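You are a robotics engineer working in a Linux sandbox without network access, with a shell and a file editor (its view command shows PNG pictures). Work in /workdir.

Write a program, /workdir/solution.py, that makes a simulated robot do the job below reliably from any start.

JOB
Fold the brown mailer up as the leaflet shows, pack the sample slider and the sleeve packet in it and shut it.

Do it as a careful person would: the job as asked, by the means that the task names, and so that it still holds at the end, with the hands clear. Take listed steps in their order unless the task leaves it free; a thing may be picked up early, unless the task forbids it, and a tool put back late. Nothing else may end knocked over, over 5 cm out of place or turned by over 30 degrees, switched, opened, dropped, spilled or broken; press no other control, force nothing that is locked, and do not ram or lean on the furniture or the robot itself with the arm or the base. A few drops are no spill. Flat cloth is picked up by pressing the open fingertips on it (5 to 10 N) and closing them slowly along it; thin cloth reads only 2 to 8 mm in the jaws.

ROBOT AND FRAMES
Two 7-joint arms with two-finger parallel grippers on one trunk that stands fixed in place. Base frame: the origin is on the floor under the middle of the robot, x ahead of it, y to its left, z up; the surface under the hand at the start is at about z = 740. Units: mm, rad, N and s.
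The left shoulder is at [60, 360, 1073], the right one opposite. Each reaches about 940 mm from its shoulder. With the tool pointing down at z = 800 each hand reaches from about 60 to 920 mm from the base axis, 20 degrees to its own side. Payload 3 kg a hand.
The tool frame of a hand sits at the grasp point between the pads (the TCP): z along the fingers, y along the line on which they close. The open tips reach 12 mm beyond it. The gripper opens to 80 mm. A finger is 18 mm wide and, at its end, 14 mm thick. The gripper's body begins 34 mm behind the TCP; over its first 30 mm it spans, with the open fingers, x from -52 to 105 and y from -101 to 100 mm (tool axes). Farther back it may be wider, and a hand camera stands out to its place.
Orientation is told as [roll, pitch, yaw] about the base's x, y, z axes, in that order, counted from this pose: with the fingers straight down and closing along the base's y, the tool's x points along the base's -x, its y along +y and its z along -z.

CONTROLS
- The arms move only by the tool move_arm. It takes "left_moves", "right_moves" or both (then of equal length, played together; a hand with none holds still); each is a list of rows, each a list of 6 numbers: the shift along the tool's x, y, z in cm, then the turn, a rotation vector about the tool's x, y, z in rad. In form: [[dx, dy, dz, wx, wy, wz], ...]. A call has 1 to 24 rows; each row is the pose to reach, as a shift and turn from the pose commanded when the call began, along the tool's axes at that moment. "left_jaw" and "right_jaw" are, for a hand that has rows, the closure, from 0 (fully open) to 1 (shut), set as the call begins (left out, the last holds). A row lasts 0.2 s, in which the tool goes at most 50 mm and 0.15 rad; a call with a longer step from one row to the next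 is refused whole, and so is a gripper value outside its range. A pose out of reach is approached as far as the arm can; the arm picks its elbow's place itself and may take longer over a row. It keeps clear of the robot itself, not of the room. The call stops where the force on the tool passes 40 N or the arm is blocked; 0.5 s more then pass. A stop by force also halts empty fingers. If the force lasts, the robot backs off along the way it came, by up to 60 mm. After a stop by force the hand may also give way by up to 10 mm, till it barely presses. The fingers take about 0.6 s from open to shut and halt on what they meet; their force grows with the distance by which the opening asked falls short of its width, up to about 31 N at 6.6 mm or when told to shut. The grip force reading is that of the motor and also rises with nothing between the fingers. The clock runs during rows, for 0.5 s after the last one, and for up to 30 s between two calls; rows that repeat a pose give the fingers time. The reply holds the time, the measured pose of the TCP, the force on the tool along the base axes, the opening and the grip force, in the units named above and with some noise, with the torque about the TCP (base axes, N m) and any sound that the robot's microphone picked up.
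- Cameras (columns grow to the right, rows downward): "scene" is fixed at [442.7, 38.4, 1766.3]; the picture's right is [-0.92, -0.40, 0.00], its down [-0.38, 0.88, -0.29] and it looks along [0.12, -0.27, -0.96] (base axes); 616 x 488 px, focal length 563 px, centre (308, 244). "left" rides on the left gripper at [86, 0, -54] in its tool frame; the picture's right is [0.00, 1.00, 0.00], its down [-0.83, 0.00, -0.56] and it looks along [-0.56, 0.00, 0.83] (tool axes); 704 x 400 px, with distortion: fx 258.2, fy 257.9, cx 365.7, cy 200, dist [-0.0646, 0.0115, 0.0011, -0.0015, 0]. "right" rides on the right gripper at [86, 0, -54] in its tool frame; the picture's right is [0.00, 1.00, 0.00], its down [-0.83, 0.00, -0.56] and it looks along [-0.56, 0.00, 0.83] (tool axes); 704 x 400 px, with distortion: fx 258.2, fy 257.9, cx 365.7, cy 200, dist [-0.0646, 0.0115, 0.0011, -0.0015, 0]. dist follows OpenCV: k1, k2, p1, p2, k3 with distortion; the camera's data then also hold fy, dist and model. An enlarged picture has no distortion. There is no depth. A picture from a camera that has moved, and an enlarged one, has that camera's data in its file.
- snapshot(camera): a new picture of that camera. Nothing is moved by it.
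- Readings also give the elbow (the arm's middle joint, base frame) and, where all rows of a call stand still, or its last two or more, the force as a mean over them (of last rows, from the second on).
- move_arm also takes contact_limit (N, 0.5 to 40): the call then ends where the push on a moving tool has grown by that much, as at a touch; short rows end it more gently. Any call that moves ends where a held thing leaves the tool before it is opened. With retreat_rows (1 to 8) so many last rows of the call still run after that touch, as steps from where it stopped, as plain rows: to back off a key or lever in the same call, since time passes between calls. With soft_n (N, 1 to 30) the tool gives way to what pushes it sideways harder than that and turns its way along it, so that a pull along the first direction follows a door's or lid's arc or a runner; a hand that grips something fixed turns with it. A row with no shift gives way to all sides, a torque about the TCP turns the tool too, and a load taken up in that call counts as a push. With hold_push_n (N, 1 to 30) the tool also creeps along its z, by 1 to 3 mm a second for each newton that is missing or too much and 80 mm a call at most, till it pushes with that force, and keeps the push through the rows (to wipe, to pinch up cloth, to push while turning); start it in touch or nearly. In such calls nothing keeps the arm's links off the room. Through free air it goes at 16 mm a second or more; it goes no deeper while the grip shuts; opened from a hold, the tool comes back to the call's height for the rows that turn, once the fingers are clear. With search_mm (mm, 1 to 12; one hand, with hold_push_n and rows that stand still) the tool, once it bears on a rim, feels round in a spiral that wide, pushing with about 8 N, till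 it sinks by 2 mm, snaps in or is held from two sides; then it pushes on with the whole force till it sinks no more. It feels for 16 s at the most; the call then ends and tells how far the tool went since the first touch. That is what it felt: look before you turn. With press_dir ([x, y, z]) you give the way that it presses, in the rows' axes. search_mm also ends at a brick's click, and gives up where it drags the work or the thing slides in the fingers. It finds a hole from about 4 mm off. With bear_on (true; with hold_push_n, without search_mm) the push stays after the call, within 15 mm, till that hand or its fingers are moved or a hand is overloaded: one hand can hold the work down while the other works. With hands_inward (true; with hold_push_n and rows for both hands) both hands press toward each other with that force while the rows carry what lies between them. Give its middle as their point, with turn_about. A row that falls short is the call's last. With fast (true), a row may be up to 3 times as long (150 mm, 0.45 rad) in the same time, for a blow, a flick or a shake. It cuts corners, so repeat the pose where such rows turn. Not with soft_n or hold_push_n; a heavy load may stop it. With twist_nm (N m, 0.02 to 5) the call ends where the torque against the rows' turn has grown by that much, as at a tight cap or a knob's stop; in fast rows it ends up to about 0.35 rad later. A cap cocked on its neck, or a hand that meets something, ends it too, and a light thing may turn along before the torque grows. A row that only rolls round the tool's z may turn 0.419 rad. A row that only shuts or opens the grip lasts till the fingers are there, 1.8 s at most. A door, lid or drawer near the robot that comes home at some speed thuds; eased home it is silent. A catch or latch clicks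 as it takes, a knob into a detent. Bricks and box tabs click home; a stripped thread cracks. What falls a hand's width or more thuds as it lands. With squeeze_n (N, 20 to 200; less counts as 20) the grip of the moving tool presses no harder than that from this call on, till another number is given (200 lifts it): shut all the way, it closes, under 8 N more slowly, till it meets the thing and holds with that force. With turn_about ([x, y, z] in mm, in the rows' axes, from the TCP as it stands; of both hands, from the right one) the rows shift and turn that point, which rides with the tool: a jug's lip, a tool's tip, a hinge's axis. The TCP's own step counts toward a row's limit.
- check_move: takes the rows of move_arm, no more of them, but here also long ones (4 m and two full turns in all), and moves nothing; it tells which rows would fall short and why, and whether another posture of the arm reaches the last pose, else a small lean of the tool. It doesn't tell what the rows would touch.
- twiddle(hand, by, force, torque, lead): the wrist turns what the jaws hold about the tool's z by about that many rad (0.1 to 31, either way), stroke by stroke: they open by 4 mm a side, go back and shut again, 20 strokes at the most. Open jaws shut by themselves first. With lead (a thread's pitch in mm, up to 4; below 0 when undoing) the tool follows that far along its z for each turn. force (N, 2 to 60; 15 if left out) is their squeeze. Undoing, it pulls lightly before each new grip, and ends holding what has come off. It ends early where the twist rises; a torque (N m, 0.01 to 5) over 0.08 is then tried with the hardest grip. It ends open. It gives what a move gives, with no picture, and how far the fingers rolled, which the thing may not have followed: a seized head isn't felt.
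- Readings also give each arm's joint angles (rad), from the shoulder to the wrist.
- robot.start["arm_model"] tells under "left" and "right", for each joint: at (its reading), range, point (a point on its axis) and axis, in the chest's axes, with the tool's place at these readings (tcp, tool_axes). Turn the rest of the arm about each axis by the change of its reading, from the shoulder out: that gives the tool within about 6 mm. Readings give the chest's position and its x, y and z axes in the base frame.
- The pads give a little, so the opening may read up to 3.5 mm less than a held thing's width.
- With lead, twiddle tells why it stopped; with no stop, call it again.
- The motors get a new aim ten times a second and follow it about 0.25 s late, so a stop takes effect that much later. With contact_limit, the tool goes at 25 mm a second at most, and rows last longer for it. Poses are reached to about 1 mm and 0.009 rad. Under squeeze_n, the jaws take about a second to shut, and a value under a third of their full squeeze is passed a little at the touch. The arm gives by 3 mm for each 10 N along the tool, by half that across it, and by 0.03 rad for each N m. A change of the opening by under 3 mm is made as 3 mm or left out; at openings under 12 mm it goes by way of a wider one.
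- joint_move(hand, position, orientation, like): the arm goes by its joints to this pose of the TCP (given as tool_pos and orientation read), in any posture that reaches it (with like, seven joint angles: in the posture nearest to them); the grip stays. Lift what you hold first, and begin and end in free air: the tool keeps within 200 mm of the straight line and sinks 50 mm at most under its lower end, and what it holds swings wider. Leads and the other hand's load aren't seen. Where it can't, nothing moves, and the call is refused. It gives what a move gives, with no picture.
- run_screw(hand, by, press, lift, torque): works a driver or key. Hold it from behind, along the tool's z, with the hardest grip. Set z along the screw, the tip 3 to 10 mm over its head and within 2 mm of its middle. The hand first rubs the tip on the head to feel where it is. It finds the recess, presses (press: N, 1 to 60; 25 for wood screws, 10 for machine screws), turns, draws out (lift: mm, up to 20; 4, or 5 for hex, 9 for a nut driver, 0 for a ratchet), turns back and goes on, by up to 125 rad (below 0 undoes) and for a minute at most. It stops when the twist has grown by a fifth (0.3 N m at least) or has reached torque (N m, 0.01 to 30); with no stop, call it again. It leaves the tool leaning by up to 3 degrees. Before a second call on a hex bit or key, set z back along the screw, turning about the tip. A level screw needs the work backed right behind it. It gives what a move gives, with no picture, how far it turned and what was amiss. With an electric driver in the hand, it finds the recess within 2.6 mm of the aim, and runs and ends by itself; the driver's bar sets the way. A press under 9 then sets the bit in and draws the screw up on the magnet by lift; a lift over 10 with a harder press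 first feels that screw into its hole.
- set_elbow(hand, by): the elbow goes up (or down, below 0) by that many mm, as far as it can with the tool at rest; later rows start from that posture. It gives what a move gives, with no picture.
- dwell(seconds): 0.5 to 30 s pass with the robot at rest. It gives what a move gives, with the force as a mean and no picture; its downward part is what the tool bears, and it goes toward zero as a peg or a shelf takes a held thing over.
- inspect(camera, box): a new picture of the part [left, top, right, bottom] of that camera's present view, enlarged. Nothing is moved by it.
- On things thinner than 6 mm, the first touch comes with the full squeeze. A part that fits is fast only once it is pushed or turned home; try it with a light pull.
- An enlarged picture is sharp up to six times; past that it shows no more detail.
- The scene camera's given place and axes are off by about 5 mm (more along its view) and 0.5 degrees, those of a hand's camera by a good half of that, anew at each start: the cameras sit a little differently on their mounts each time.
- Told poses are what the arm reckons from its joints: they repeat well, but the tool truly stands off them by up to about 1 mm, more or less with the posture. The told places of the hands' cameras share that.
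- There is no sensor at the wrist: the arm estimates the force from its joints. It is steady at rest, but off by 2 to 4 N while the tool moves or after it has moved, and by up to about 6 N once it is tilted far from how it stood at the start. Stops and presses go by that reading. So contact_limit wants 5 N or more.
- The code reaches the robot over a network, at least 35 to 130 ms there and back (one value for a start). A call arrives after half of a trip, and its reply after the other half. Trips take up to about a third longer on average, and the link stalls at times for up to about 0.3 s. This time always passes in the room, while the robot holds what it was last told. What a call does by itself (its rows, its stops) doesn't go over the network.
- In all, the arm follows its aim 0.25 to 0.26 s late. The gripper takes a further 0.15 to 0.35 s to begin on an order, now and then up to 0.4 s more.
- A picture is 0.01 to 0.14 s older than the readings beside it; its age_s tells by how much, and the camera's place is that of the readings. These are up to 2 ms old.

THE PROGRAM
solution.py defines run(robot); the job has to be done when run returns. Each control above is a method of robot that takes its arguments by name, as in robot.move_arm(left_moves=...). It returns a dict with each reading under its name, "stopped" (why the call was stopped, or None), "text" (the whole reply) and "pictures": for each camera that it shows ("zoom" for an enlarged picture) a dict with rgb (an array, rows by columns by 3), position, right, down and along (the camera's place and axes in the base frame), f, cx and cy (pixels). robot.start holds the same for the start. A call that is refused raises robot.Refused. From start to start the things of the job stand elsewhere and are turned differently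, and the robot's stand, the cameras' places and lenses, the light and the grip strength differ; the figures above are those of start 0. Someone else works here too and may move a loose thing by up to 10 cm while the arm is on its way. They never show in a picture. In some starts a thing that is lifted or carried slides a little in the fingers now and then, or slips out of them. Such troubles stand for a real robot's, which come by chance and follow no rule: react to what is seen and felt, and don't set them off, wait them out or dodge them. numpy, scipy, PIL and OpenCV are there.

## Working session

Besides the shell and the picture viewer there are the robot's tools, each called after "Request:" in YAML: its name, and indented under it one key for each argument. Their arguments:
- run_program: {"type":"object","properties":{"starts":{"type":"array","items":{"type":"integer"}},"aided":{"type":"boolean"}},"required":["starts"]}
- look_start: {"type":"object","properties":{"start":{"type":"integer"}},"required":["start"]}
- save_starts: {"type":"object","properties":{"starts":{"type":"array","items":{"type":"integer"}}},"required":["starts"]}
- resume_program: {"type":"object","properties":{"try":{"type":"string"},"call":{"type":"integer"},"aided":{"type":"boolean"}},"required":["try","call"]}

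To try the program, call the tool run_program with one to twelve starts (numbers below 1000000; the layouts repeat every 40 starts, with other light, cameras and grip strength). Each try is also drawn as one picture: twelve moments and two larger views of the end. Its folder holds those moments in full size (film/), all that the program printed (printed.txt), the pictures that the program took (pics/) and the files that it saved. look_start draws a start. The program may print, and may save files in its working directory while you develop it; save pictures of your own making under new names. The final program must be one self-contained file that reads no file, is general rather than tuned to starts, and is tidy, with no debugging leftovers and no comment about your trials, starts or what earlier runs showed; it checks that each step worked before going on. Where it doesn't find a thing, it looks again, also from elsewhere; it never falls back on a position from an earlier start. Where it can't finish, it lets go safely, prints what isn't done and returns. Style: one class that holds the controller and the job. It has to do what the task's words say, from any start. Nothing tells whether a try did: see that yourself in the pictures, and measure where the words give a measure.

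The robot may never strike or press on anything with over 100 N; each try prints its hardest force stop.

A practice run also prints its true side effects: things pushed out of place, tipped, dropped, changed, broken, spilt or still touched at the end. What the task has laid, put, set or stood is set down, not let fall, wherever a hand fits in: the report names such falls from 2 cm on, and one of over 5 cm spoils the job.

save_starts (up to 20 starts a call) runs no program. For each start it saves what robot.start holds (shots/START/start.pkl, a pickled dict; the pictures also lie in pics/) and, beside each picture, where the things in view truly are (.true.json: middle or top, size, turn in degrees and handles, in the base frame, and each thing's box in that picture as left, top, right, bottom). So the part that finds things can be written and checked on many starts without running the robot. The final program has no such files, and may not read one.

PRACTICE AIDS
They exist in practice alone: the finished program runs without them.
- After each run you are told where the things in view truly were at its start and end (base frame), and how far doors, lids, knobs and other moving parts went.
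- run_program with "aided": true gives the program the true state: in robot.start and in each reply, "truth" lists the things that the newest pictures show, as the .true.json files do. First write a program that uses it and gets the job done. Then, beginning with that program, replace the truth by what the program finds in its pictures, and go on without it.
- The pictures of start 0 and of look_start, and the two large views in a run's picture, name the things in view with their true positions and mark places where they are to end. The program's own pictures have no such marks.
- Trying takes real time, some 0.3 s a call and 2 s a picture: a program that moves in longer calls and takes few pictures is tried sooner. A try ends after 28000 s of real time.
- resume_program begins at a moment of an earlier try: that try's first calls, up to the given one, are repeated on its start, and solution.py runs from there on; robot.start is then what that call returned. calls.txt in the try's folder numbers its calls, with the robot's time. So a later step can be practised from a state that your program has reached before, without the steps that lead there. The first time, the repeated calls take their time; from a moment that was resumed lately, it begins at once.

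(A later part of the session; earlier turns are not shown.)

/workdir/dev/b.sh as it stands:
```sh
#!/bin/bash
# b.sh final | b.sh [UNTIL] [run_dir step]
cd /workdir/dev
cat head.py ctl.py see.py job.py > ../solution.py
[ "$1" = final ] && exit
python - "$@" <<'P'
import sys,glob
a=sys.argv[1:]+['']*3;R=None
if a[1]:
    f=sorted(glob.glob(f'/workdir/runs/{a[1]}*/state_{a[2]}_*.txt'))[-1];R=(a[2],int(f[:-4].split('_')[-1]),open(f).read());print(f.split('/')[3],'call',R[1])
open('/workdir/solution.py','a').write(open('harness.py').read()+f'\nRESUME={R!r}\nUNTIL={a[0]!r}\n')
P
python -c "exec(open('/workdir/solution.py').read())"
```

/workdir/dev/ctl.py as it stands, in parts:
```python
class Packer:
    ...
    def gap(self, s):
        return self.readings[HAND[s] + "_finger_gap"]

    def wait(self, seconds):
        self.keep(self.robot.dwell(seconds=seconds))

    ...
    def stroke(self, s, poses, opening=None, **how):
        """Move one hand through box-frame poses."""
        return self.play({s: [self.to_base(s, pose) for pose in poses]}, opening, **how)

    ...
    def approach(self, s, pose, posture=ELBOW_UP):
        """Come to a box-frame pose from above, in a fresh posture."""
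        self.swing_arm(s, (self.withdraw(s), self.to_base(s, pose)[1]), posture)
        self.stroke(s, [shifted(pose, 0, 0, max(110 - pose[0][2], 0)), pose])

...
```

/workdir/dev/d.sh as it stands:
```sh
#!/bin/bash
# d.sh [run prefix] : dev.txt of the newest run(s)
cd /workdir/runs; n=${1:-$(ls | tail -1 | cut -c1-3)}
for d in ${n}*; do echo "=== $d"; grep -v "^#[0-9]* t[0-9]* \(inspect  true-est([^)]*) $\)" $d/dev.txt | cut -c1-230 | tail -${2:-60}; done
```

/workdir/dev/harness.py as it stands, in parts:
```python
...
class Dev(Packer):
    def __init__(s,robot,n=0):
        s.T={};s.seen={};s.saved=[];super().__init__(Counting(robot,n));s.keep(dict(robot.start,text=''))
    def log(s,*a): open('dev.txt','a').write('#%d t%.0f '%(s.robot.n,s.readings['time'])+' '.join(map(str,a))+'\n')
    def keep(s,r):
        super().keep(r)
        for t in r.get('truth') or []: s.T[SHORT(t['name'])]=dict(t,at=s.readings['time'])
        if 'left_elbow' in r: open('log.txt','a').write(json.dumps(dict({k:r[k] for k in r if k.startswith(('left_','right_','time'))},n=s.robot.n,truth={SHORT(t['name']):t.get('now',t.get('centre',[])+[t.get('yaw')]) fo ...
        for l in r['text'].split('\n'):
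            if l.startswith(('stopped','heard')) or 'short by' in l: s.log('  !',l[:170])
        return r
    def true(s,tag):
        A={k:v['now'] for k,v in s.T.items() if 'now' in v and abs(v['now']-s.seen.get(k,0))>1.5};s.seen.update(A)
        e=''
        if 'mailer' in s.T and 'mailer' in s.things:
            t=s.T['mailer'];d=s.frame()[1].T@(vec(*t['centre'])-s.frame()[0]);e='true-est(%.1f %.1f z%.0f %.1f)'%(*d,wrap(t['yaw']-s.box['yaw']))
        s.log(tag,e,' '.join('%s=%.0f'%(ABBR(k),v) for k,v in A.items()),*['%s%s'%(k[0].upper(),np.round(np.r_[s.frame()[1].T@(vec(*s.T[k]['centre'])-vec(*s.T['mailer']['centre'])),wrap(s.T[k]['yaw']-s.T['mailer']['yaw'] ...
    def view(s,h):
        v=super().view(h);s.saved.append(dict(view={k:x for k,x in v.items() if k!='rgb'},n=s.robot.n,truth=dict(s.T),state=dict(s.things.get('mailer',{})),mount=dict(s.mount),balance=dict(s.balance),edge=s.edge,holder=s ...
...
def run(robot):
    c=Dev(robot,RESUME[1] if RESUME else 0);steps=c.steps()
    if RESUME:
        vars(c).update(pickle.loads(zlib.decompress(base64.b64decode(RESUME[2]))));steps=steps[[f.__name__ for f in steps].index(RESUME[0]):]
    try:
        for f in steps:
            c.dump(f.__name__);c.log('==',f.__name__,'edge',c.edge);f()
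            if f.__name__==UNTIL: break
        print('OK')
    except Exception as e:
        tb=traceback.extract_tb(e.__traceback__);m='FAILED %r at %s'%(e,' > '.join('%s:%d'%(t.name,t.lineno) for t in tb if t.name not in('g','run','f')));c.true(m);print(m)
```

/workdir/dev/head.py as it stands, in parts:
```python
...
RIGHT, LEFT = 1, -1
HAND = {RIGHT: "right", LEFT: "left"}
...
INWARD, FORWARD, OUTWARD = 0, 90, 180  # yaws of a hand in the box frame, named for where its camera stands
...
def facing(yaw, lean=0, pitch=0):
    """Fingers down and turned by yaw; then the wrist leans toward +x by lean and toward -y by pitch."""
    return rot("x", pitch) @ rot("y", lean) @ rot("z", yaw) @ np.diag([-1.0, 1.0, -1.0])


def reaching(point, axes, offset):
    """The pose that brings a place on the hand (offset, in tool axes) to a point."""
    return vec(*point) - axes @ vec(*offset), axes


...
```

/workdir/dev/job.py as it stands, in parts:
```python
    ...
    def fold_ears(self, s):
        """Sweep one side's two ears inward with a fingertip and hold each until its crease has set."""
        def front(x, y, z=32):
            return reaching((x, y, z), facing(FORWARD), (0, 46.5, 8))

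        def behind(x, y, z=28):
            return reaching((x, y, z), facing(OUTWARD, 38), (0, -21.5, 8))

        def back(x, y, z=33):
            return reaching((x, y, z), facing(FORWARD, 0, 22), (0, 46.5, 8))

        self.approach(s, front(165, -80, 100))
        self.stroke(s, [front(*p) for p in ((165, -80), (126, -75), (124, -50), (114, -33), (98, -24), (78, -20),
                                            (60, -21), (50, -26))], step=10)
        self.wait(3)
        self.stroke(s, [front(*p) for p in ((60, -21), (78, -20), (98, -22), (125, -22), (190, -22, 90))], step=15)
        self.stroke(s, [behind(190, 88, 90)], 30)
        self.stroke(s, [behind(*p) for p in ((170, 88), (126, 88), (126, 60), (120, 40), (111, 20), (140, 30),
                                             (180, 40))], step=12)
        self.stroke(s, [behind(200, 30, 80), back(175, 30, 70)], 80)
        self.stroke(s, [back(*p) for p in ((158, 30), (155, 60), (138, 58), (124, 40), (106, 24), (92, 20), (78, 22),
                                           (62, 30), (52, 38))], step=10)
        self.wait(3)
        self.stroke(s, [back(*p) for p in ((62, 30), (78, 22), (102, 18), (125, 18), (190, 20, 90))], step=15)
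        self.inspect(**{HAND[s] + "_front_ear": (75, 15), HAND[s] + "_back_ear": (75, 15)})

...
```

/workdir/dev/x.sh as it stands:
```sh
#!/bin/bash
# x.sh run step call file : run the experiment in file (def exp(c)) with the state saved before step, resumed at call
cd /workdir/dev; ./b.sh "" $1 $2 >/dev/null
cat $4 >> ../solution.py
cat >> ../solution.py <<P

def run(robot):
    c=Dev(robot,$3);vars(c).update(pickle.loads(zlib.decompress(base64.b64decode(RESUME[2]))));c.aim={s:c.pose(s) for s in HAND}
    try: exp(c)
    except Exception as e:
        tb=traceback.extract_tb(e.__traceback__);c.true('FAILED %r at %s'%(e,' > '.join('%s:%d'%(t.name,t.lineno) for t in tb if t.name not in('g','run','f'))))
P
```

View /workdir/runs/064_start24/film.png

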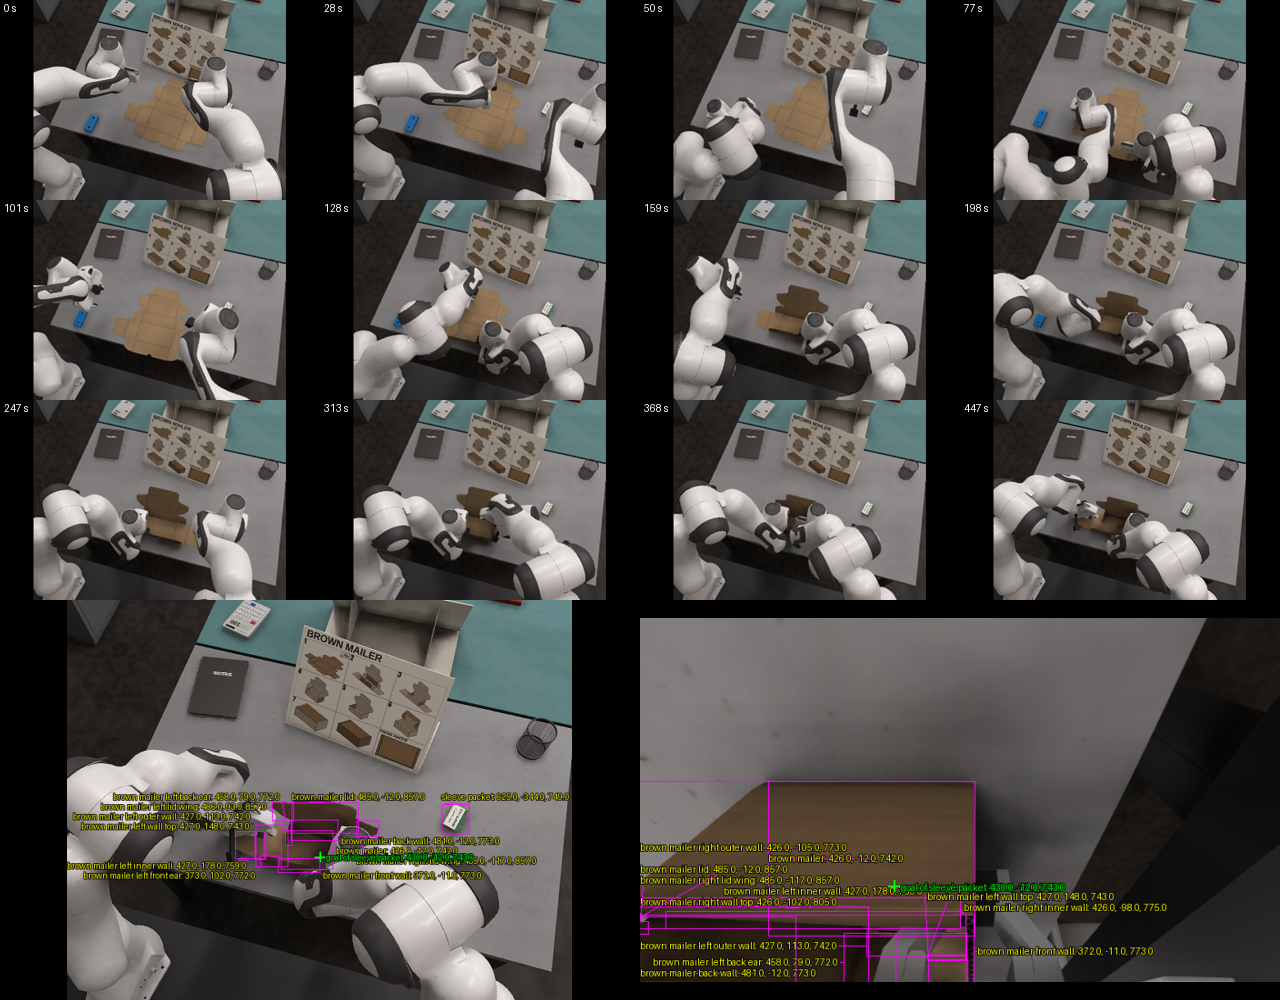

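```bash
cd /workdir; sed -n 92,110p runs/064_start24/calls.txt | cut -c1-200; python dev/lg.py 064_start24 91 109 mailer left_front_ear left_back_ear; cat dev/lg.py; dev/d.sh 064_start16 90
```

```text
92 167.1 s move_arm
93 169.9 s joint_move
94 171.8 s move_arm
95 177.2 s move_arm
96 178.0 s move_arm
97 181.6 s dwell
98 184.7 s move_arm
99 187.9 s move_arm
100 194.1 s move_arm
101 197.9 s move_arm
102 204.5 s move_arm
103 205.3 s move_arm
104 208.8 s dwell
105 212.0 s move_arm
106 214.3 s move_arm
107 218.9 s joint_move
108 219.7 s move_arm
109 219.8 s snapshot
110 221.3 s move_arm
92 L [430, 290, 960] [-1, -1, 3] 80.0 R [371, -72, 791] [-2, -3, 12] 2.9 [425.0, -1.0, 741.0, -89.0] 0.0 0.1
93 L [431, 289, 960] [1, 1, 1] 80.0 R [371, -72, 791] [-2, -2, 11] 2.9 [425.0, -1.0, 741.0, -89.0] 0.0 0.1
94 L [344, 210, 849] [0, 1, 1] 80.0 R [371, -72, 791] [-1, -2, 11] 2.9 [425.0, -1.0, 741.0, -89.0] 0.0 None
95 L [400, 101, 780] [-4, 5, 2] 79.0 R [373, -73, 789] [2, -5, 5] 9.0 [447.0, -26.0, 741.0, -110.0] 1.9 0.1
96 L [398, 96, 780] [-5, 3, 1] 79.0 R [373, -73, 789] [2, -5, 5] 8.6 [447.0, -26.0, 741.0, -110.0] 1.9 0.1
97 L [398, 95, 780] [-5, 2, 1] 79.4 R [373, -73, 789] [1, -6, 6] 8.6 [447.0, -26.0, 741.0, -110.0] 1.9 0.1
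98 L [401, 235, 838] [0, 0, 0] 80.0 R [371, -72, 789] [0, 1, 4] 2.9 [425.0, -3.0, 741.0, -90.0] 0.2 None
99 L [490, 195, 837] [-2, -3, 0] 29.8 R [371, -72, 789] [0, 0, 4] 2.9 [425.0, -3.0, 741.0, -90.0] None 0.1
100 L [442, 184, 774] [-1, -1, 1] 29.8 R [370, -72, 790] [-1, -1, 8] 2.6 [425.0, -2.0, 743.0, -89.0] 0.2 31.6
101 L [450, 221, 817] [1, 0, 0] 79.7 R [371, -72, 790] [-1, 0, 7] 2.6 [425.0, -2.0, 743.0, -90.0] 0.2 31.6
102 L [454, 102, 781] [-1, 1, 2] 79.7 R [371, -72, 789] [0, 0, 6] 2.9 [426.0, -2.0, 743.0, -90.0] 0.2 155.5
103 L [459, 98, 780] [1, 1, 0] 79.7 R [371, -72, 789] [0, 0, 6] 2.9 [426.0, -3.0, 743.0, -90.0] 0.2 161.1
104 L [459, 98, 780] [1, 1, 0] 79.7 R [371, -72, 789] [0, 0, 6] 2.9 [426.0, -3.0, 742.0, -90.0] 0.2 160.7
105 L [439, 235, 837] [0, -1, -2] 79.7 R [371, -72, 789] [0, 0, 4] 2.9 [426.0, -2.0, 742.0, -90.0] 0.2 None
106 L [430, 289, 960] [0, -2, 2] 79.7 R [371, -72, 789] [-1, -1, 5] 2.9 [425.0, -3.0, 742.0, -89.0] 0.3 92.1
107 L [349, 177, 1089] [0, -2, 1] 79.7 R [371, -72, 789] [0, 0, 4] 2.6 [425.0, -3.0, 742.0, -89.0] 0.3 92.1
108 L [349, 177, 1089] [0, -2, 1] 79.7 R [371, -72, 789] [0, 0, 4] 2.6 [425.0, -3.0, 742.0, -89.0] 0.3 92.1
import sys,json,glob,numpy as np
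d=sorted(glob.glob(f'/workdir/runs/{sys.argv[1]}*'))[-1];a,b=int(sys.argv[2]),int(sys.argv[3]);keys=sys.argv[4:]
for l in open(d+'/log.txt'):
    r=json.loads(l)
    if a<=r['n']<=b:
        f=lambda k:np.round(r[k]).astype(int).tolist()
        print(r['n'],'L',f('left_tool_pos'),f('left_wrist_force'),'%.1f'%r['left_finger_gap'],'R',f('right_tool_pos'),f('right_wrist_force'),'%.1f'%r['right_finger_gap'],*[r['truth'].get(k.replace('_',' ')) for k in keys])
=== 064_start16
#0 t0 == prepare edge None
#5 t5 survey mailer true-est(-1.7 3.3 z1 -0.2) 
#20 t36 calibrate  true-est(-1.7 3.3 z1 -0.2) 
#20 t36 == lay_out edge 492.0
#23 t41 survey mailer slider packet true-est(1.5 2.6 z1 -0.2) 
#29 t53 pick_up packet true-est(1.5 2.6 z1 -0.2) 
#35 t61 survey mailer slider packet true-est(1.7 2.2 z1 -0.2) 
#55 t91 herd 55 true-est(-132.8 47.1 z2 -67.2) 
#58 t94 survey mailer slider packet true-est(-0.7 1.4 z2 -0.4) 
#77 t124 herd 0 true-est(-5.7 61.5 z2 -78.4) 
#80 t128 survey mailer slider packet true-est(-1.9 0.2 z2 0.3) 
#80 t128 == raise_walls edge 492.0
#88 t142     look  share 1.00
#102 t172 pinch 1 front wall true-est(0.8 0.7 z1 1.4) front=89
#119 t212     look front=90(89) back=68(69) share 0.74
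#119 t212 inspect  true-est(-0.2 -0.2 z2 0.5) back=69
#119 t212 raise_walls  true-est(-0.2 -0.2 z2 0.5) 
#119 t212 == left_ears edge 492.0
#137 t264     look Lfe=75(91) Lbe=80(92) share 0.74
#137 t264 inspect  true-est(-1.3 -0.2 z2 0.5) Lfe=91 Lbe=92
#144 t278 pinch -1 front wall true-est(-1.3 -0.2 z1 0.5) front=85
#147 t282 hand_over  true-est(-0.3 0.8 z1 0.5) 
#151 t288     look Lfe=75(91) Lbe=80(92) share 0.74
#151 t288 == right_ears edge 492.0
#169 t340     look Rfe=73(88) Rbe=79(93) Lfe=75(91) Lbe=80(92) share 0.74
#169 t340 inspect  true-est(0.1 -2.9 z2 0.7) Rbe=93 Rfe=88
#169 t340 == right_side edge 492.0
#183 t364     look Rfe=73(88) Rbe=79(93) Router=46(47) Lfe=75(91) Lbe=81(92) share 0.78
#183 t364 inspect  true-est(0.1 -2.6 z2 0.7) Router=47
#183 t364 raise_side 1 true-est(0.1 -2.6 z2 0.7) 
#194 t388     look front=92(91) back=86(87) lid=-1(-1) Rfe=73(88) Rbe=80(93) Lfe=75(91) Lbe=81(92) share 0.75
#194 t388 inspect  true-est(0.3 -2.4 z2 0.3) front=91 back=87
#194 t388 square_up 1 true-est(0.3 -2.4 z2 0.3) 
#208 t417   ! heard: click, click
#211 t421 roll_side 1 true-est(1.3 -2.4 z2 0.3) Rbe=90 Lbe=88 Rinner=98 Rtop=81 Router=90
#216 t428     look Lfe=75(91) Lbe=81(88) share 0.73
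#216 t428 inspect  true-est(-0.1 -2.7 z2 0.2) front=90
#216 t428 == left_side edge 492.0
#222 t440 pinch 1 front wall true-est(-1.1 -1.6 z2 1.2) 
#225 t445 hand_over  true-est(-0.1 0.3 z1 0.2) 
#229 t451     look Lfe=75(91) Lbe=81(88) share 0.73
#243 t477     look Lfe=75(91) Lbe=81(90) Louter=46(46) share 0.75
#243 t477 inspect  true-est(-0.5 -0.2 z2 0.3) Louter=46
#243 t477 raise_side -1 true-est(-0.5 -0.2 z2 0.3) 
#257 t506   ! heard: click, click
#260 t510 roll_side -1 true-est(-1.5 -0.2 z2 0.3) Linner=98 Ltop=82 Louter=90 back=89
#263 t517 let_go  true-est(-1.5 -0.2 z1 0.3) 
#263 t517 == pack_items edge 492.0
#270 t528     look  share 0.96
#276 t539 pick_up slider true-est(-1.0 -2.0 z1 0.8) 
#281 t554 pack slider true-est(-1.0 -2.0 z1 0.8)  S[-33, 5, 11, 89] P[271, 108, 8, 49]
#289 t566     look  share 0.98
#297 t580 pick_up packet true-est(-0.9 -2.1 z1 0.7) 
#302 t594 pack packet true-est(0.1 -2.1 z1 0.7)  S[-34, 5, 11, 89] P[34, 4, 11, 89]
#302 t594 == wings edge 492.0
#310 t604     look  share 0.98
#315 t618 pinch 1 front wall true-est(-0.9 0.1 z2 0.6) 
#316 t619 take_front 1 true-est(-0.9 0.1 z1 0.6) 
#327 t645 fold_wing -1 true-est(0.1 0.1 z1 -0.4) Lwing=91
#330 t652 let_go  true-est(0.1 0.1 z1 -0.4) 
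#336 t660     look Lwing=92(91) share 0.97
#341 t673 pinch -1 front wall true-est(-1.2 -0.6 z2 0.1) 
#342 t674 take_front -1 true-est(-0.2 0.4 z1 0.1) 
#353 t700 fold_wing 1 true-est(-1.2 1.4 z1 0.1) Rwing=92
#355 t705 turn_box  true-est(-0.4 -1.0 z2 0.1) 
#358 t712 let_go  true-est(-0.4 -1.0 z1 0.1) 
#365 t721     look Rwing=93(92) share 0.95
#365 t721 == shut edge 492.0
#369 t733 back_up 1 true-est(1.0 -2.9 z1 0.2) 
#374 t744 pinch -1 tuck true-est(1.0 -2.9 z1 0.2) 
#379 t762 fold_tuck -1 true-est(1.0 -2.9 z1 0.2) tuck=53
#388 t779   ! stopped in row 3 (left hand): the held thing left the tool; the commanded pose is now the measured one
#392 t792 close_lid -1 true-est(-0.0 -3.9 z1 0.2) lid=91 tuck=88 S[-35, 5, 11, 89] P[36, 3, 11, 89]
#400 t805     look lid=90(91) tuck=90(88) share 0.94
```

```bash
cd /workdir; grep -n -i -B2 -A22 "crease\|yield\|rest" dev/rep.py | head -120; python - <<'P'
import json,glob
for d in sorted(glob.glob('/workdir/runs/0[3-6]*/log.txt')):
    try:
        g=[(r.get('left_gripper_force',0),r.get('right_gripper_force',0)) for r in map(json.loads,open(d))]
        print(d.split('/')[3],max(a for a,b in g),max(b for a,b in g),end=' | ')
    except Exception as e: pass
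P
```

```text
036_start6 27.8 27.8 | 037_start6 0.1 1.5 | 038_start6 26.1 35.6 | 039_start6 26.1 35.8 | 040_start6 35.6 35.5 | 041_start6 35.5 34.9 | 042_start6 35.5 35.5 | 043_start6 24.4 35.4 | 044_start6 24.4 35.4 | 045_start6 24.4 35.4 | 046_start6 35.6 35.7 | 047_start6 35.4 0.2 | 048_start6 35.4 0.2 | 049_start6 0.5 0.1 | 050_start6 4.4 0.2 | 051_start6 4.9 0.2 | 052_start0 0.2 0.1 | 052_start12 0.1 0.2 | 052_start14 0.2 0.2 | 052_start16 0.2 0.1 | 052_start18 0.1 0.2 | 052_start24 0.1 0.3 | 052_start29 0.2 0.2 | 052_start6 0.1 0.2 | 053_start6 27.6 35.0 | 054_start6 0.2 3.2 | 055_start6 0.2 0.9 | 056_start6 35.6 35.6 | 057_start6 35.5 3.2 | 058_start6 0.0 34.7 | 059_start6 0.1 35.2 | 060_start6 35.6 35.4 | 061_start6 35.8 35.8 | 062_start16 25.1 31.2 | 062_start24 20.2 15.8 | 062_start29 45.9 45.6 | 063_start24 0.6 0.0 | 064_start16 32.8 32.8 | 064_start24 20.6 20.9 | 
```

```bash
cd /workdir; wc dev/rep.py; sed -n 1,120p dev/rep.py | cut -c1-220; cat dev/t.sh; ls dev
```

```text
  150   712 11942 dev/rep.py
"Rough local replica: card blank + two free hands, same calls as the robot (aided), for designing motions."
import numpy as np, mujoco, pickle, copy
from scipy.spatial.transform import Rotation as Rot
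from scipy.spatial import ConvexHull
from PIL import Image, ImageDraw
R0=np.diag([-1.,1.,-1.])
def rect(x0,x1,y0,y1): return [(x0,y0),(x1,y0),(x1,y1),(x0,y1)]
P={} # name: parent, hinge point, axis, length, outline
P['floor']=(None,None,None,0,rect(-93.3,93.3,-54,54))
P['front wall']=('floor',(0,-54),(-1,0,0),180,rect(-90,90,-116.3,-54))
P['back wall']=('floor',(0,54),(1,0,0),180,rect(-90,90,54,117))
P['lid']=('back wall',(0,117),(1,0,0),164,rect(-82,82,117,221.5))
P['tuck flap']=('lid',(0,221.5),(1,0,0),156,[(-78,221.5),(78,221.5),(78,260),(73,273),(60,278),(-60,278),(-73,273),(-78,260)])
for n,s in (('right',1),('left',-1)):
    m=lambda L,t=1:[(s*x,t*y) for x,y in L]
    ear=[(90,57.2),(139.6,57.2),(139.6,100),(115,113.5),(90,115)]
    P[n+' front ear']=('front wall',(s*90,0),(0,-s,0),58,m(ear,-1))
    P[n+' back ear']=('back wall',(s*90,0),(0,-s,0),58,m(ear))
    P[n+' outer wall']=('floor',(s*93.3,0),(0,-s,0),108,m(rect(93.3,156.3,-55.5,55.5)))
    P[n+' wall top']=(n+' outer wall',(s*156.3,0),(0,-s,0),103,m(rect(156.3,163.1,-51.3,51.3)))
    P[n+' inner wall']=(n+' wall top',(s*163.1,0),(0,-s,0),103,m(rect(163.1,224,-50.5,50.5)))
    P[n+' lid wing']=('lid',(s*82,0),(0,-s,0),96,m([(82,119),(100,124),(115,138),(136.5,163),(136.5,195),(120,208),(82,215)]))
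def box(x0,x1,y0,y1,z0,z1): return [(x,y,z) for x in(x0,x1) for y in(y0,y1) for z in(z0,z1)]
def ring(r,z): return [(r*np.cos(a),r*np.sin(a),z) for a in np.linspace(0,6.283,12,endpoint=False)]
HAND={'palm':box(-20,20,-98,98,-34,-35)+box(-27,27,-101,101,-55,-56)+box(-31,31,-101,101,-92,-100),
 'block':box(-52,-25,-15,15,-80,-43),'cam':box(79,105,-16,16,-80,-52),'mount':box(25,80,-12,12,-95,-75),
 'handle':box(-32,32,-88,-30,-150,-105),'plug':box(-22,25,30,85,-130,-100),
 'wrist':ring(45,-100)+ring(50,-150)+ring(50,-290)}
def finger(s): return {'tip':box(-8.5,8.5,0,s*12,-5.5,12),'shank':box(-9,9,s*1.5,s*13,-5.6,-5.5)+box(-10.5,10.5,s*1.5,s*24,-34,-24)}
K=0.15/61*57.3/180  # N m / rad / mm
class Refused(Exception): pass
class Rep:
    Refused=Refused
    def __init__(s,pos=(520,0),yaw=-90,mu=0.6,pad=1.0,card=0.5,k=K,items=(),edge=444):
        s.V={};A=[]
        def mesh(n,v):
            v=np.array(v,float)/1000;s.V[n]=v;A.append(f'<mesh name="{n}" vertex="{" ".join("%.5f"%x for x in v.ravel())}"/>')
        def shape(n):
            v=s.V[n];lo,hi=v.min(0),v.max(0)
            if len(v)==8 and np.all(np.isclose(v,lo)|np.isclose(v,hi)): return 'type="box" pos="%f %f %f" size="%f %f %f"'%(*(lo+hi)/2,*(hi-lo)/2)
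            return f'type="mesh" mesh="{n}"'
        def body(n):
            par,h,ax,L,o=P[n];mesh(n,[(x,y,z) for x,y in o for z in(-1.5,1.5)])
            j='<freejoint name="floor"/>' if par is None else f'<joint name="{n}" pos="{h[0]/1e3} {h[1]/1e3} 0" axis="{ax[0]} {ax[1]} {ax[2]}" range="-12 178" stiffness="{k*L}" frictionloss="{k*L*0.138}" damping="{k*L*0.
            at=f'pos="{pos[0]/1e3} {pos[1]/1e3} 0.7415" euler="0 0 {yaw}"' if par is None else ''
            return f'<body name="{n}" {at}>{j}<geom name="{n}" {shape(n)} density="150" friction="{card} 0 0"/>'+''.join(body(c) for c in P if P[c][0]==n)+'</body>'
        W=body('floor');E=AC=''
        for h in('left','right'):
            g=''
            for n,v in HAND.items(): mesh(h+' '+n,v);g+=f'<geom name="{h} {n}" type="mesh" mesh="{h} {n}" friction="0.5 0 0" mass="0"/>'
            for f,sg in(('a',1),('b',-1)):
                g+=f'<body gravcomp="1"><joint name="{h}{f}" type="slide" axis="0 {sg} 0" range="0 0.04" damping="60" armature="0.5"/>'
                for n,v in finger(sg).items(): mesh(f'{h} {n}{f}',v);g+=f'<geom name="{h} {n}{f}" {shape(f"{h} {n}{f}")} friction="{pad if n=="tip" else 0.6} 0 0" mass="0.02"/>'
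                g+='</body>'
            W+=f'<body name="{h}" gravcomp="1"><inertial pos="0 0 0" mass="2" diaginertia="0.02 0.02 0.02"/>'+''.join(f'<joint name="{h}{i}" type="slide" axis="{a}" stiffness="2800" damping="200"/>' for i,a in enumerate(
            E+=f'<joint joint1="{h}a" joint2="{h}b" solref="0.004 1"/>';AC+=f'<position name="{h}" joint="{h}a" kp="18800" forcerange="-62 62"/>'
        for n,size,p,yw in items:
            mesh(n,box(*[v for a in size for v in(-a/2,a/2)]));W+=f'<body name="{n}" pos="{p[0]/1e3} {p[1]/1e3} {.74+size[2]/2e3}" euler="0 0 {yw}"><freejoint/><geom name="{n}" type="mesh" mesh="{n}" mass="0.04" friction
        s.items=[i[0] for i in items]
        s.xml=f'<mujoco><option timestep="0.002" integrator="implicitfast" cone="elliptic" impratio="10" noslip_iterations="3"><flag multiccd="enable"/></option><default><geom solref="0.006 1" solimp="0.995 0.9995 0.001"
        s.m=mujoco.MjModel.from_xml_string(s.xml);s.d=mujoco.MjData(s.m)
        s.names=[n for n in P if n!='floor'];s.qa=np.array([s.m.joint(n).qposadr[0] for n in s.names])
        s.cmd={};s.jaw={};s.log={};s.film=[];s.verbose=True;s.latched={}
        for h,y in(('left',500),('right',-500)):
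            s.aim(h,np.array([400,y,1100.]),R0);a=s.m.joint(h+'0').qposadr[0];s.d.qpos[a:a+7]=s.m.qpos_spring[a:a+7]
            s.d.qpos[a+7:a+9]=0.04;s.jaw[h]=0.04;s.d.actuator(h).ctrl=0.04
        s.run(0.1);s.start=s.reply()
    def aim(s,h,p,R):
        a=s.m.joint(h+'0').qposadr[0];s.m.qpos_spring[a:a+3]=p/1e3;q=Rot.from_matrix(R).as_quat();s.m.qpos_spring[a+3:a+7]=[q[3],*q[:3]];s.cmd[h]=(p,R)
    def run(s,T):
        m,d=s.m,s.d;f=np.zeros(6)
        for i in range(int(round(T/0.02))):
            for h in s.jaw: c=d.actuator(h).ctrl;c[0]+=np.clip(s.jaw[h]-c[0],-.0014,.0014)
            mujoco.mj_step(m,d,10)
            q=np.degrees(d.qpos[s.qa]);q0=np.degrees(m.qpos_spring[s.qa])
            for lo,hi,r in((np.minimum(0.555*(q-23.4),q-23.4),q+31,1),(np.minimum(0.63*(q-20.5),q-20.5),q+27,0.02/3)):
                q0=q0+r*(np.clip(q0,lo,hi)-q0)
            for h in s.jaw:
                ix=[s.names.index(h+' '+n) for n in('outer wall','wall top','inner wall')]
                if q[ix[0]]>85 and q[ix[1]]>70 and q[ix[1]]+q[ix[2]]>177:
                    q0[ix]=(90,81,99)
                    for i_ in ix: j=m.joint(s.names[i_]);j.stiffness=8;m.dof_damping[j.dofadr]=.05
            if all(q[s.names.index(h+' inner wall')]>92 and q[s.names.index(h+' outer wall')]>85 for h in s.jaw):
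                for n in('front wall','back wall'): q0[s.names.index(n)]=89;j=m.joint(n);j.stiffness=2;m.dof_damping[j.dofadr]=.03
            m.qpos_spring[s.qa]=np.radians(q0)
            if i%3==0:
                F={}
                for k in range(d.ncon):
                    a,b=m.geom(d.contact.geom1[k]).name,m.geom(d.contact.geom2[k]).name
                    if 'table' in(a,b) and (a in P or b in P) or a[:-1]==b[:-1]: continue
                    mujoco.mj_contactForce(m,d,k,f);key=(a,b) if b in P or b=='table' else (b,a);F[key]=F.get(key,0)+f[0]
                for key,v in F.items():
                    if v>0.15: s.log[key]=max(s.log.get(key,0),v)
    def pose(s,h): b=s.d.body(h);return b.xpos*1e3,b.xmat.reshape(3,3).copy()
    def reply(s):
        r={'time':s.d.time,'stopped':None,'text':'','pictures':{}}
        for h in s.jaw:
            p,R=s.pose(h);r[h+'_tool_pos']=p.tolist();r[h+'_orientation']=Rot.from_matrix(R@R0).as_euler('xyz').tolist()
            r[h+'_wrist_force']=(2.8*(p-s.cmd[h][0])).tolist();r[h+'_finger_gap']=s.d.joint(h+'a').qpos[0]*2e3
        def th(n,b):
            M=s.d.body(b).xmat.reshape(3,3);return dict(name=n,centre=(s.d.body(b).xpos*1e3).tolist(),yaw=np.degrees(np.arctan2(M[1,0],M[0,0])))
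        r['truth']=[th('brown mailer','floor')]+[th(n,n) for n in s.items]+[dict(name='brown mailer '+n,now=round(float(a),1)) for n,a in zip(s.names,np.degrees(s.d.qpos[s.qa]))]
        return r
    def slide(s,goal,T):
        a={h:s.cmd[h] for h in goal};n=max(1,int(round(T/0.04)))
        w={h:Rot.from_matrix(a[h][1].T@goal[h][1]).as_rotvec() for h in goal}
        for i in range(1,n+1):
            for h in goal: s.aim(h,a[h][0]+(goal[h][0]-a[h][0])*i/n,a[h][1]@Rot.from_rotvec(w[h]*i/n).as_matrix())
            s.run(0.04)
    def move_arm(s,**k):
        hs=[h for h in s.jaw if h+'_moves' in k];b=dict(s.cmd)
        for h in hs:
            if h+'_jaw' in k: s.jaw[h]=0.04*(1-k[h+'_jaw'])-(0.004 if k[h+'_jaw']>=1 else 0)
        for i in range(len(k[hs[0]+'_moves'])):
            s.slide({h:(b[h][0]+b[h][1]@np.array(k[h+'_moves'][i][:3])*10,b[h][1]@Rot.from_rotvec(k[h+'_moves'][i][3:]).as_matrix()) for h in hs},0.2)
        s.run(0.5);return s.reply()
    def joint_move(s,hand,position,orientation,**k):
        s.slide({hand:(np.array(position),Rot.from_euler('xyz',orientation).as_matrix()@R0)},1.);s.run(.3);return s.reply()
    def dwell(s,seconds): s.run(seconds);return s.reply()
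    def snapshot(s,camera): return s.reply()
#!/bin/bash
# run an experiment on the local replica; REP holds its arguments
cd /workdir/dev; (cat lib.py "$@"; echo "
if __name__=='__main__':
    from rep import Rep,K
    r=Rep($REP);t0=time.time();run(r);print('real %.0f s'%(time.time()-t0))
    if r.film: r.sheet()") > /tmp/t$$.py; PYTHONPATH=/workdir/dev:$PYTHONPATH python /tmp/t$$.py; rm /tmp/t$$.py
arm.py
b.sh
ctl.py
d.sh
e1.py
e10.py
e11.py
e12.py
e13.py
e14.py
e15.py
e16.py
e17.py
e18.py
e19.py
e2.py
e3.py
e4.py
e5.py
e6.py
e7.py
e8.py
e9.py
harness.py
head.py
job.py
last.sh
lg.py
lib.py
links.py
mk.sh
rect.py
rep.py
rows.py
see.py
st.py
t.sh
tplan.py
tres.py
tsee.py
x.sh
x1.py
```

```bash
cd /workdir/dev; cat > x1.py <<'P'
def exp(c):
    s=LEFT
    def L(tag):
        t=c.T;c.log(tag,'fe %.0f be %.0f back %.0f yaw %.1f gap %.1f'%(t['left front ear']['now'],t['left back ear']['now'],t['back']['now'],t['mailer']['yaw'],c.gap(-s)),np.round(c.readings['left_wrist_force'],1),np.round(c.readings['right_torque'],2))
    def front(x, y, z=32): return reaching((x, y, z), facing(FORWARD), (0, 46.5, 8))
    def behind(x, y, z=28): return reaching((x, y, z), facing(OUTWARD, 38), (0, -21.5, 8))
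    def back(x, y, z=33): return reaching((x, y, z), facing(FORWARD, 0, 22), (0, 46.5, 8))
    c.approach(s, front(165, -80, 100))
    for p in ((165,-80),(141,-75),(141,-66),(141,-63),(140.5,-60),(140,-56),(139,-50),(129,-35),(115,-25),(102,-17),(87,-12),(73,-17),(60,-21),(50,-26)):
        c.stroke(s,[front(*p)],step=10);L(p)
    c.wait(3)
    c.stroke(s, [front(*p) for p in ((60, -21), (78, -20), (98, -22), (125, -22), (190, -22, 90))], step=15);L('out')
    c.stroke(s, [behind(190, 88, 90)], 30)
    for p in ((170, 88), (126, 88),(126,80),(126,70), (126, 60), (120, 40), (111, 20), (140, 30),(180, 40)):
        c.stroke(s, [behind(*p)], step=12);L(p)
    c.stroke(s, [behind(200, 30, 80), back(175, 30, 70)], 80)
    for p in ((158, 30), (155, 60), (138, 58), (124, 40), (106, 24), (92, 20), (78, 22),(62, 30), (52, 38)):
        c.stroke(s, [back(*p)], step=10);L(p)
P
./x.sh 064_start24 left_ears 91 x1.py
```

```text
(no output)
```

Request:
resume_program:
  try: "runs/064_start24"
  call: 91
  aided: true

```text
start 24: the program ran to its end; ended at 221 s after 39 calls; force stops 0; side effects: sample box front is still touched; sample box left back ear is still touched; picture: runs/065_start24/film.png
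truly, at the start (base frame, mm): brown mailer middle [459.0, -36.0, 741.0], turned -96.0 degrees; sample slider middle [354.0, 345.0, 749.0], turned 176.0 degrees; brown mailer inside top [463.0, -37.0, 743.0], turned -96.0 degrees; sleeve packet middle [625.0, -344.0, 749.0], turned 163.0 degrees; brown mailer left inner wall middle [480.0, 157.0, 741.0], turned to 0.0 degrees (shut 90.0, open 0.0); brown mailer left wall top middle [476.0, 123.0, 741.0], turned to 0.0 degrees (shut 90.0, open 0.0); brown mailer right back ear middle [531.0, -158.0, 741.0], turned to 0.0 degrees (shut 90.0, open 0.0); brown mailer left outer wall middle [473.0, 88.0, 741.0], turned to -0.0 degrees (shut 90.0, open 0.0); brown mailer left back ear middle [555.0, 68.0, 741.0], turned to 0.0 degrees (shut 90.0, open 0.0); brown mailer right lid wing middle [617.0, -159.0, 741.0], turned to 0.0 degrees (shut 90.0, open 0.0); brown mailer right wall top middle [442.0, -195.0, 741.0], turned to 0.0 degrees (shut 90.0, open 0.0); brown mailer right outer wall middle [446.0, -161.0, 741.0], turned to -0.0 degrees (shut 90.0, open 0.0); brown mailer right inner wall middle [439.0, -229.0, 741.0], turned to 0.0 degrees (shut 90.0, open 0.0); brown mailer left lid wing middle [639.0, 50.0, 741.0], turned to 0.0 degrees (shut 90.0, open 0.0); brown mailer left front ear middle [388.0, 86.0, 741.0], turned to -0.0 degrees (shut 90.0, open 0.0); brown mailer back wall middle [544.0, -45.0, 741.0], turned to -0.0 degrees (shut 90.0, open 0.0)
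truly, at the end (base frame, mm): brown mailer middle [426.0, -1.0, 741.0], turned -90.0 degrees; brown mailer inside top [430.0, -1.0, 743.0], turned -90.0 degrees; sleeve packet middle [625.0, -344.0, 749.0], turned 163.0 degrees; brown mailer left back ear middle [482.0, 67.0, 773.0], turned to 160.1 degrees (shut 90.0, open 0.0); brown mailer right front ear middle [373.0, -115.0, 772.0], turned to 1.1 degrees (shut 90.0, open 0.0); brown mailer left outer wall middle [425.0, 124.0, 742.0], turned to -0.0 degrees (shut 90.0, open 0.0); brown mailer left front ear middle [394.0, 88.0, 772.0], turned to 91.9 degrees (shut 90.0, open 0.0); brown mailer front wall middle [371.0, -1.0, 773.0], turned to 89.4 degrees (shut 90.0, open 0.0); brown mailer left wall top middle [424.0, 159.0, 742.0], turned to 0.1 degrees (shut 90.0, open 0.0); brown mailer right outer wall middle [427.0, -126.0, 742.0], turned to 0.1 degrees (shut 90.0, open 0.0); brown mailer left lid wing middle [518.0, 105.0, 850.0], turned to 0.2 degrees (shut 90.0, open 0.0); brown mailer back wall middle [490.0, 0.0, 771.0], turned to 70.2 degrees (shut 90.0, open 0.0); brown mailer left inner wall middle [424.0, 194.0, 742.0], turned to 0.1 degrees (shut 90.0, open 0.0); brown mailer right wall top middle [427.0, -160.0, 742.0], turned to 0.0 degrees (shut 90.0, open 0.0); brown mailer right back ear middle [491.0, -114.0, 770.0], turned to 0.2 degrees (shut 90.0, open 0.0); brown mailer lid middle [519.0, 0.0, 850.0], turned to 0.2 degrees (shut 90.0, open 0.0)
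truly, parts that move: brown mailer left inner wall turns from 90 (shut) to 0 (open) degrees: 0 at the start, 0 to 0.1 on the way, 0.1 at the end; brown mailer left wall top turns from 90 (shut) to 0 (open) degrees: 0 at the start, 0 to 0.1 on the way, 0.1 at the end; brown mailer right back ear turns from 90 (shut) to 0 (open) degrees: 0 at the start, -0.4 to 0.2 on the way, 0.2 at the end; brown mailer left outer wall turns from 90 (shut) to 0 (open) degrees: -0 at the start, -0 to 0.3 on the way, -0 at the end; brown mailer left back ear turns from 90 (shut) to 0 (open) degrees: 0 at the start, 0 to 160.1 on the way, 160.1 at the end; brown mailer right lid wing turns from 90 (shut) to 0 (open) degrees: 0 at the start, 0 to 0.2 on the way, 0.2 at the end; brown mailer right wall top turns from 90 (shut) to 0 (open) degrees: 0 at the start, 0 to 0 on the way, 0 at the end; brown mailer right outer wall turns from 90 (shut) to 0 (open) degrees: -0 at the start, -2.3 to 0.3 on the way, 0.1 at the end
```

```bash
cd /workdir; dev/d.sh "" 60
```

```text
=== 065_start24
#95 t174 (165, -80) fe 0 be 0 back 68 yaw -89.0 gap 2.9 [-1.2  0.2  1.8] [-0.02 -0.1   0.17]
#96 t175 (141, -75) fe 0 be 0 back 68 yaw -89.0 gap 2.9 [-0.6  1.7  1.1] [ 0.   -0.1   0.17]
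#97 t176 (141, -66) fe 0 be 0 back 68 yaw -89.0 gap 2.9 [-1.  -0.3  0.8] [-0.06 -0.12  0.18]
#98 t177 (141, -63) fe 2 be 0 back 68 yaw -89.0 gap 2.9 [-2.5 -0.4  0.1] [-0.02 -0.08  0.21]
#99 t178 (140.5, -60) fe 7 be 0 back 68 yaw -89.0 gap 2.9 [-2.3  0.8  1.1] [ 0.16 -0.09  0.22]
#100 t178 (140, -56) fe 11 be 0 back 68 yaw -90.0 gap 2.9 [-2.7  0.1  1.7] [ 0.01 -0.08  0.13]
#101 t179 (139, -50) fe 19 be 0 back 68 yaw -90.0 gap 2.9 [-3.3  0.8  2. ] [-0.06 -0.05  0.05]
#102 t180 (129, -35) fe 49 be 0 back 68 yaw -90.0 gap 2.9 [-1.3  2.7  4.4] [ 0.12 -0.06  0.07]
#103 t181 (115, -25) fe 75 be 0 back 68 yaw -90.0 gap 2.9 [-1.9  2.8  0.7] [-0.02 -0.08  0.06]
#104 t182 (102, -17) fe 105 be 0 back 68 yaw -90.0 gap 2.9 [-1.4  2.2  1.3] [ 0.   -0.09  0.05]
#105 t183 (87, -12) fe 122 be 0 back 68 yaw -90.0 gap 2.9 [0.6 2.2 1.6] [ 0.01 -0.12  0.08]
#106 t184 (73, -17) fe 141 be 0 back 68 yaw -90.0 gap 2.9 [ 0.4 -0.2  0.8] [-0.02 -0.11  0.13]
#107 t185 (60, -21) fe 153 be 0 back 68 yaw -90.0 gap 2.9 [ 0.8  1.  -0.2] [-0.04 -0.13  0.09]
#108 t186 (50, -26) fe 160 be 0 back 68 yaw -90.0 gap 2.9 [0.6 1.2 1. ] [ 0.05 -0.12  0.12]
#110 t193 out fe 92 be 0 back 68 yaw -90.0 gap 2.9 [-1.1  2.1  0.3] [-0.11 -0.14  0.16]
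#112 t198 (170, 88) fe 92 be 0 back 68 yaw -90.0 gap 2.9 [-1.3 -1.9  1.3] [ 0.04 -0.09  0.17]
#113 t199 (126, 88) fe 92 be 0 back 68 yaw -90.0 gap 2.9 [-1.9 -3.1  2.8] [-0.16 -0.11  0.16]
#114 t200 (126, 80) fe 92 be 1 back 68 yaw -90.0 gap 2.9 [-0.5 -2.5  2.2] [-0.15 -0.1   0.14]
#115 t201 (126, 70) fe 92 be 5 back 76 yaw -90.0 gap 2.9 [ 0.3 -2.7  2.1] [ 0.06 -0.11  0.21]
#116 t202 (126, 60) fe 92 be 8 back 85 yaw -89.0 gap 2.9 [ 1.  -1.4  3.1] [ 0.17 -0.11  0.25]
#117 t203 (120, 40) fe 92 be 42 back 85 yaw -89.0 gap 2.9 [ 0.3 -1.   0.4] [-0.1  -0.02  0.36]
#118 t204 (111, 20) fe 92 be 78 back 84 yaw -89.0 gap 2.9 [-0.1 -1.6  0.3] [0.03 0.01 0.3 ]
#119 t205 (140, 30) fe 92 be 40 back 80 yaw -89.0 gap 2.9 [-2.4 -3.   1.2] [0.   0.   0.27]
#120 t206 (180, 40) fe 92 be 37 back 79 yaw -89.0 gap 2.9 [-0.2 -2.6  0.9] [-0.01 -0.01  0.27]
#122 t212 (158, 30) fe 92 be 37 back 79 yaw -89.0 gap 2.9 [-0.8 -1.8  0.4] [-0.15 -0.04  0.24]
#123 t213 (155, 60) fe 92 be 37 back 79 yaw -89.0 gap 2.9 [-0.6  0.1  0. ] [-0.04 -0.03  0.26]
#124 t214 (138, 58) fe 92 be 45 back 79 yaw -89.0 gap 2.9 [0.4 2.3 1.4] [-0.12 -0.02  0.23]
#125 t215 (124, 40) fe 92 be 68 back 86 yaw -89.0 gap 2.9 [1.  1.7 2.1] [ 0.   -0.03  0.27]
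#126 t216 (106, 24) fe 92 be 91 back 91 yaw -89.0 gap 2.9 [1.4 0.6 0.7] [-0.03  0.03  0.23]
#127 t217 (92, 20) fe 92 be 111 back 90 yaw -89.0 gap 2.9 [0.8 1.2 1.4] [0.09 0.03 0.23]
#128 t218 (78, 22) fe 92 be 132 back 86 yaw -89.0 gap 2.9 [-1.5  1.   1. ] [-0.03  0.01  0.17]
#129 t220 (62, 30) fe 92 be 150 back 74 yaw -90.0 gap 2.9 [-1.3  1.2  1. ] [0.   0.04 0.16]
#130 t221 (52, 38) fe 92 be 160 back 70 yaw -90.0 gap 2.9 [ 0.1 -0.8  1.8] [0.03 0.05 0.15]
```

```bash
cd /workdir/dev; python - <<'P'
s=open('job.py').read()
s=s.replace("""        self.stroke(s, [front(*p) for p in ((165, -80), (126, -75), (124, -50), (114, -33), (98, -24), (78, -20),
                                            (60, -21), (50, -26))], step=10)
        self.wait(3)
        self.stroke(s, [front(*p) for p in ((60, -21), (78, -20), (98, -22), (125, -22), (190, -22, 90))], step=15)
""","""        self.stroke(s, [front(*p) for p in ((165, -80), (141, -75), (139, -50), (129, -35), (115, -25), (102, -18),
                                            (87, -14), (73, -17), (60, -21), (50, -26))], step=10)
        self.wait(3)
        self.stroke(s, [front(*p) for p in ((60, -21), (78, -20), (98, -22), (125, -22), (190, -22, 90))], step=15)
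        self.view(s)
""")
s=s.replace("""((170, 88), (126, 88), (126, 60), (120, 40), (111, 20), (140, 30),""","""((170, 88), (132, 88), (132, 60), (125, 40), (111, 20), (140, 30),""")
s=s.replace("""(75, 15), HAND[s] + "_back_ear": (75, 15)})""","""(91, 2), HAND[s] + "_back_ear": (91, 2)})""")
open('job.py','w').write(s)
h=open('harness.py').read()
h=h.replace("""        print('OK')""","""        print('OK');c.log('OK grip',c.grip)""").replace("s.T={};s.seen={};","s.T={};s.grip=0;s.seen={};")
h=h.replace("""        if 'left_elbow' in r: open(""","""        s.grip=max(s.grip,r.get('right_gripper_force',0))
        if 'left_elbow' in r: open(""").replace("c.true(m);print(m)","c.true(m+' grip %.0f'%c.grip);print(m[:200])")
open('harness.py','w').write(h)
P
./b.sh
```

```text
(no output)
```

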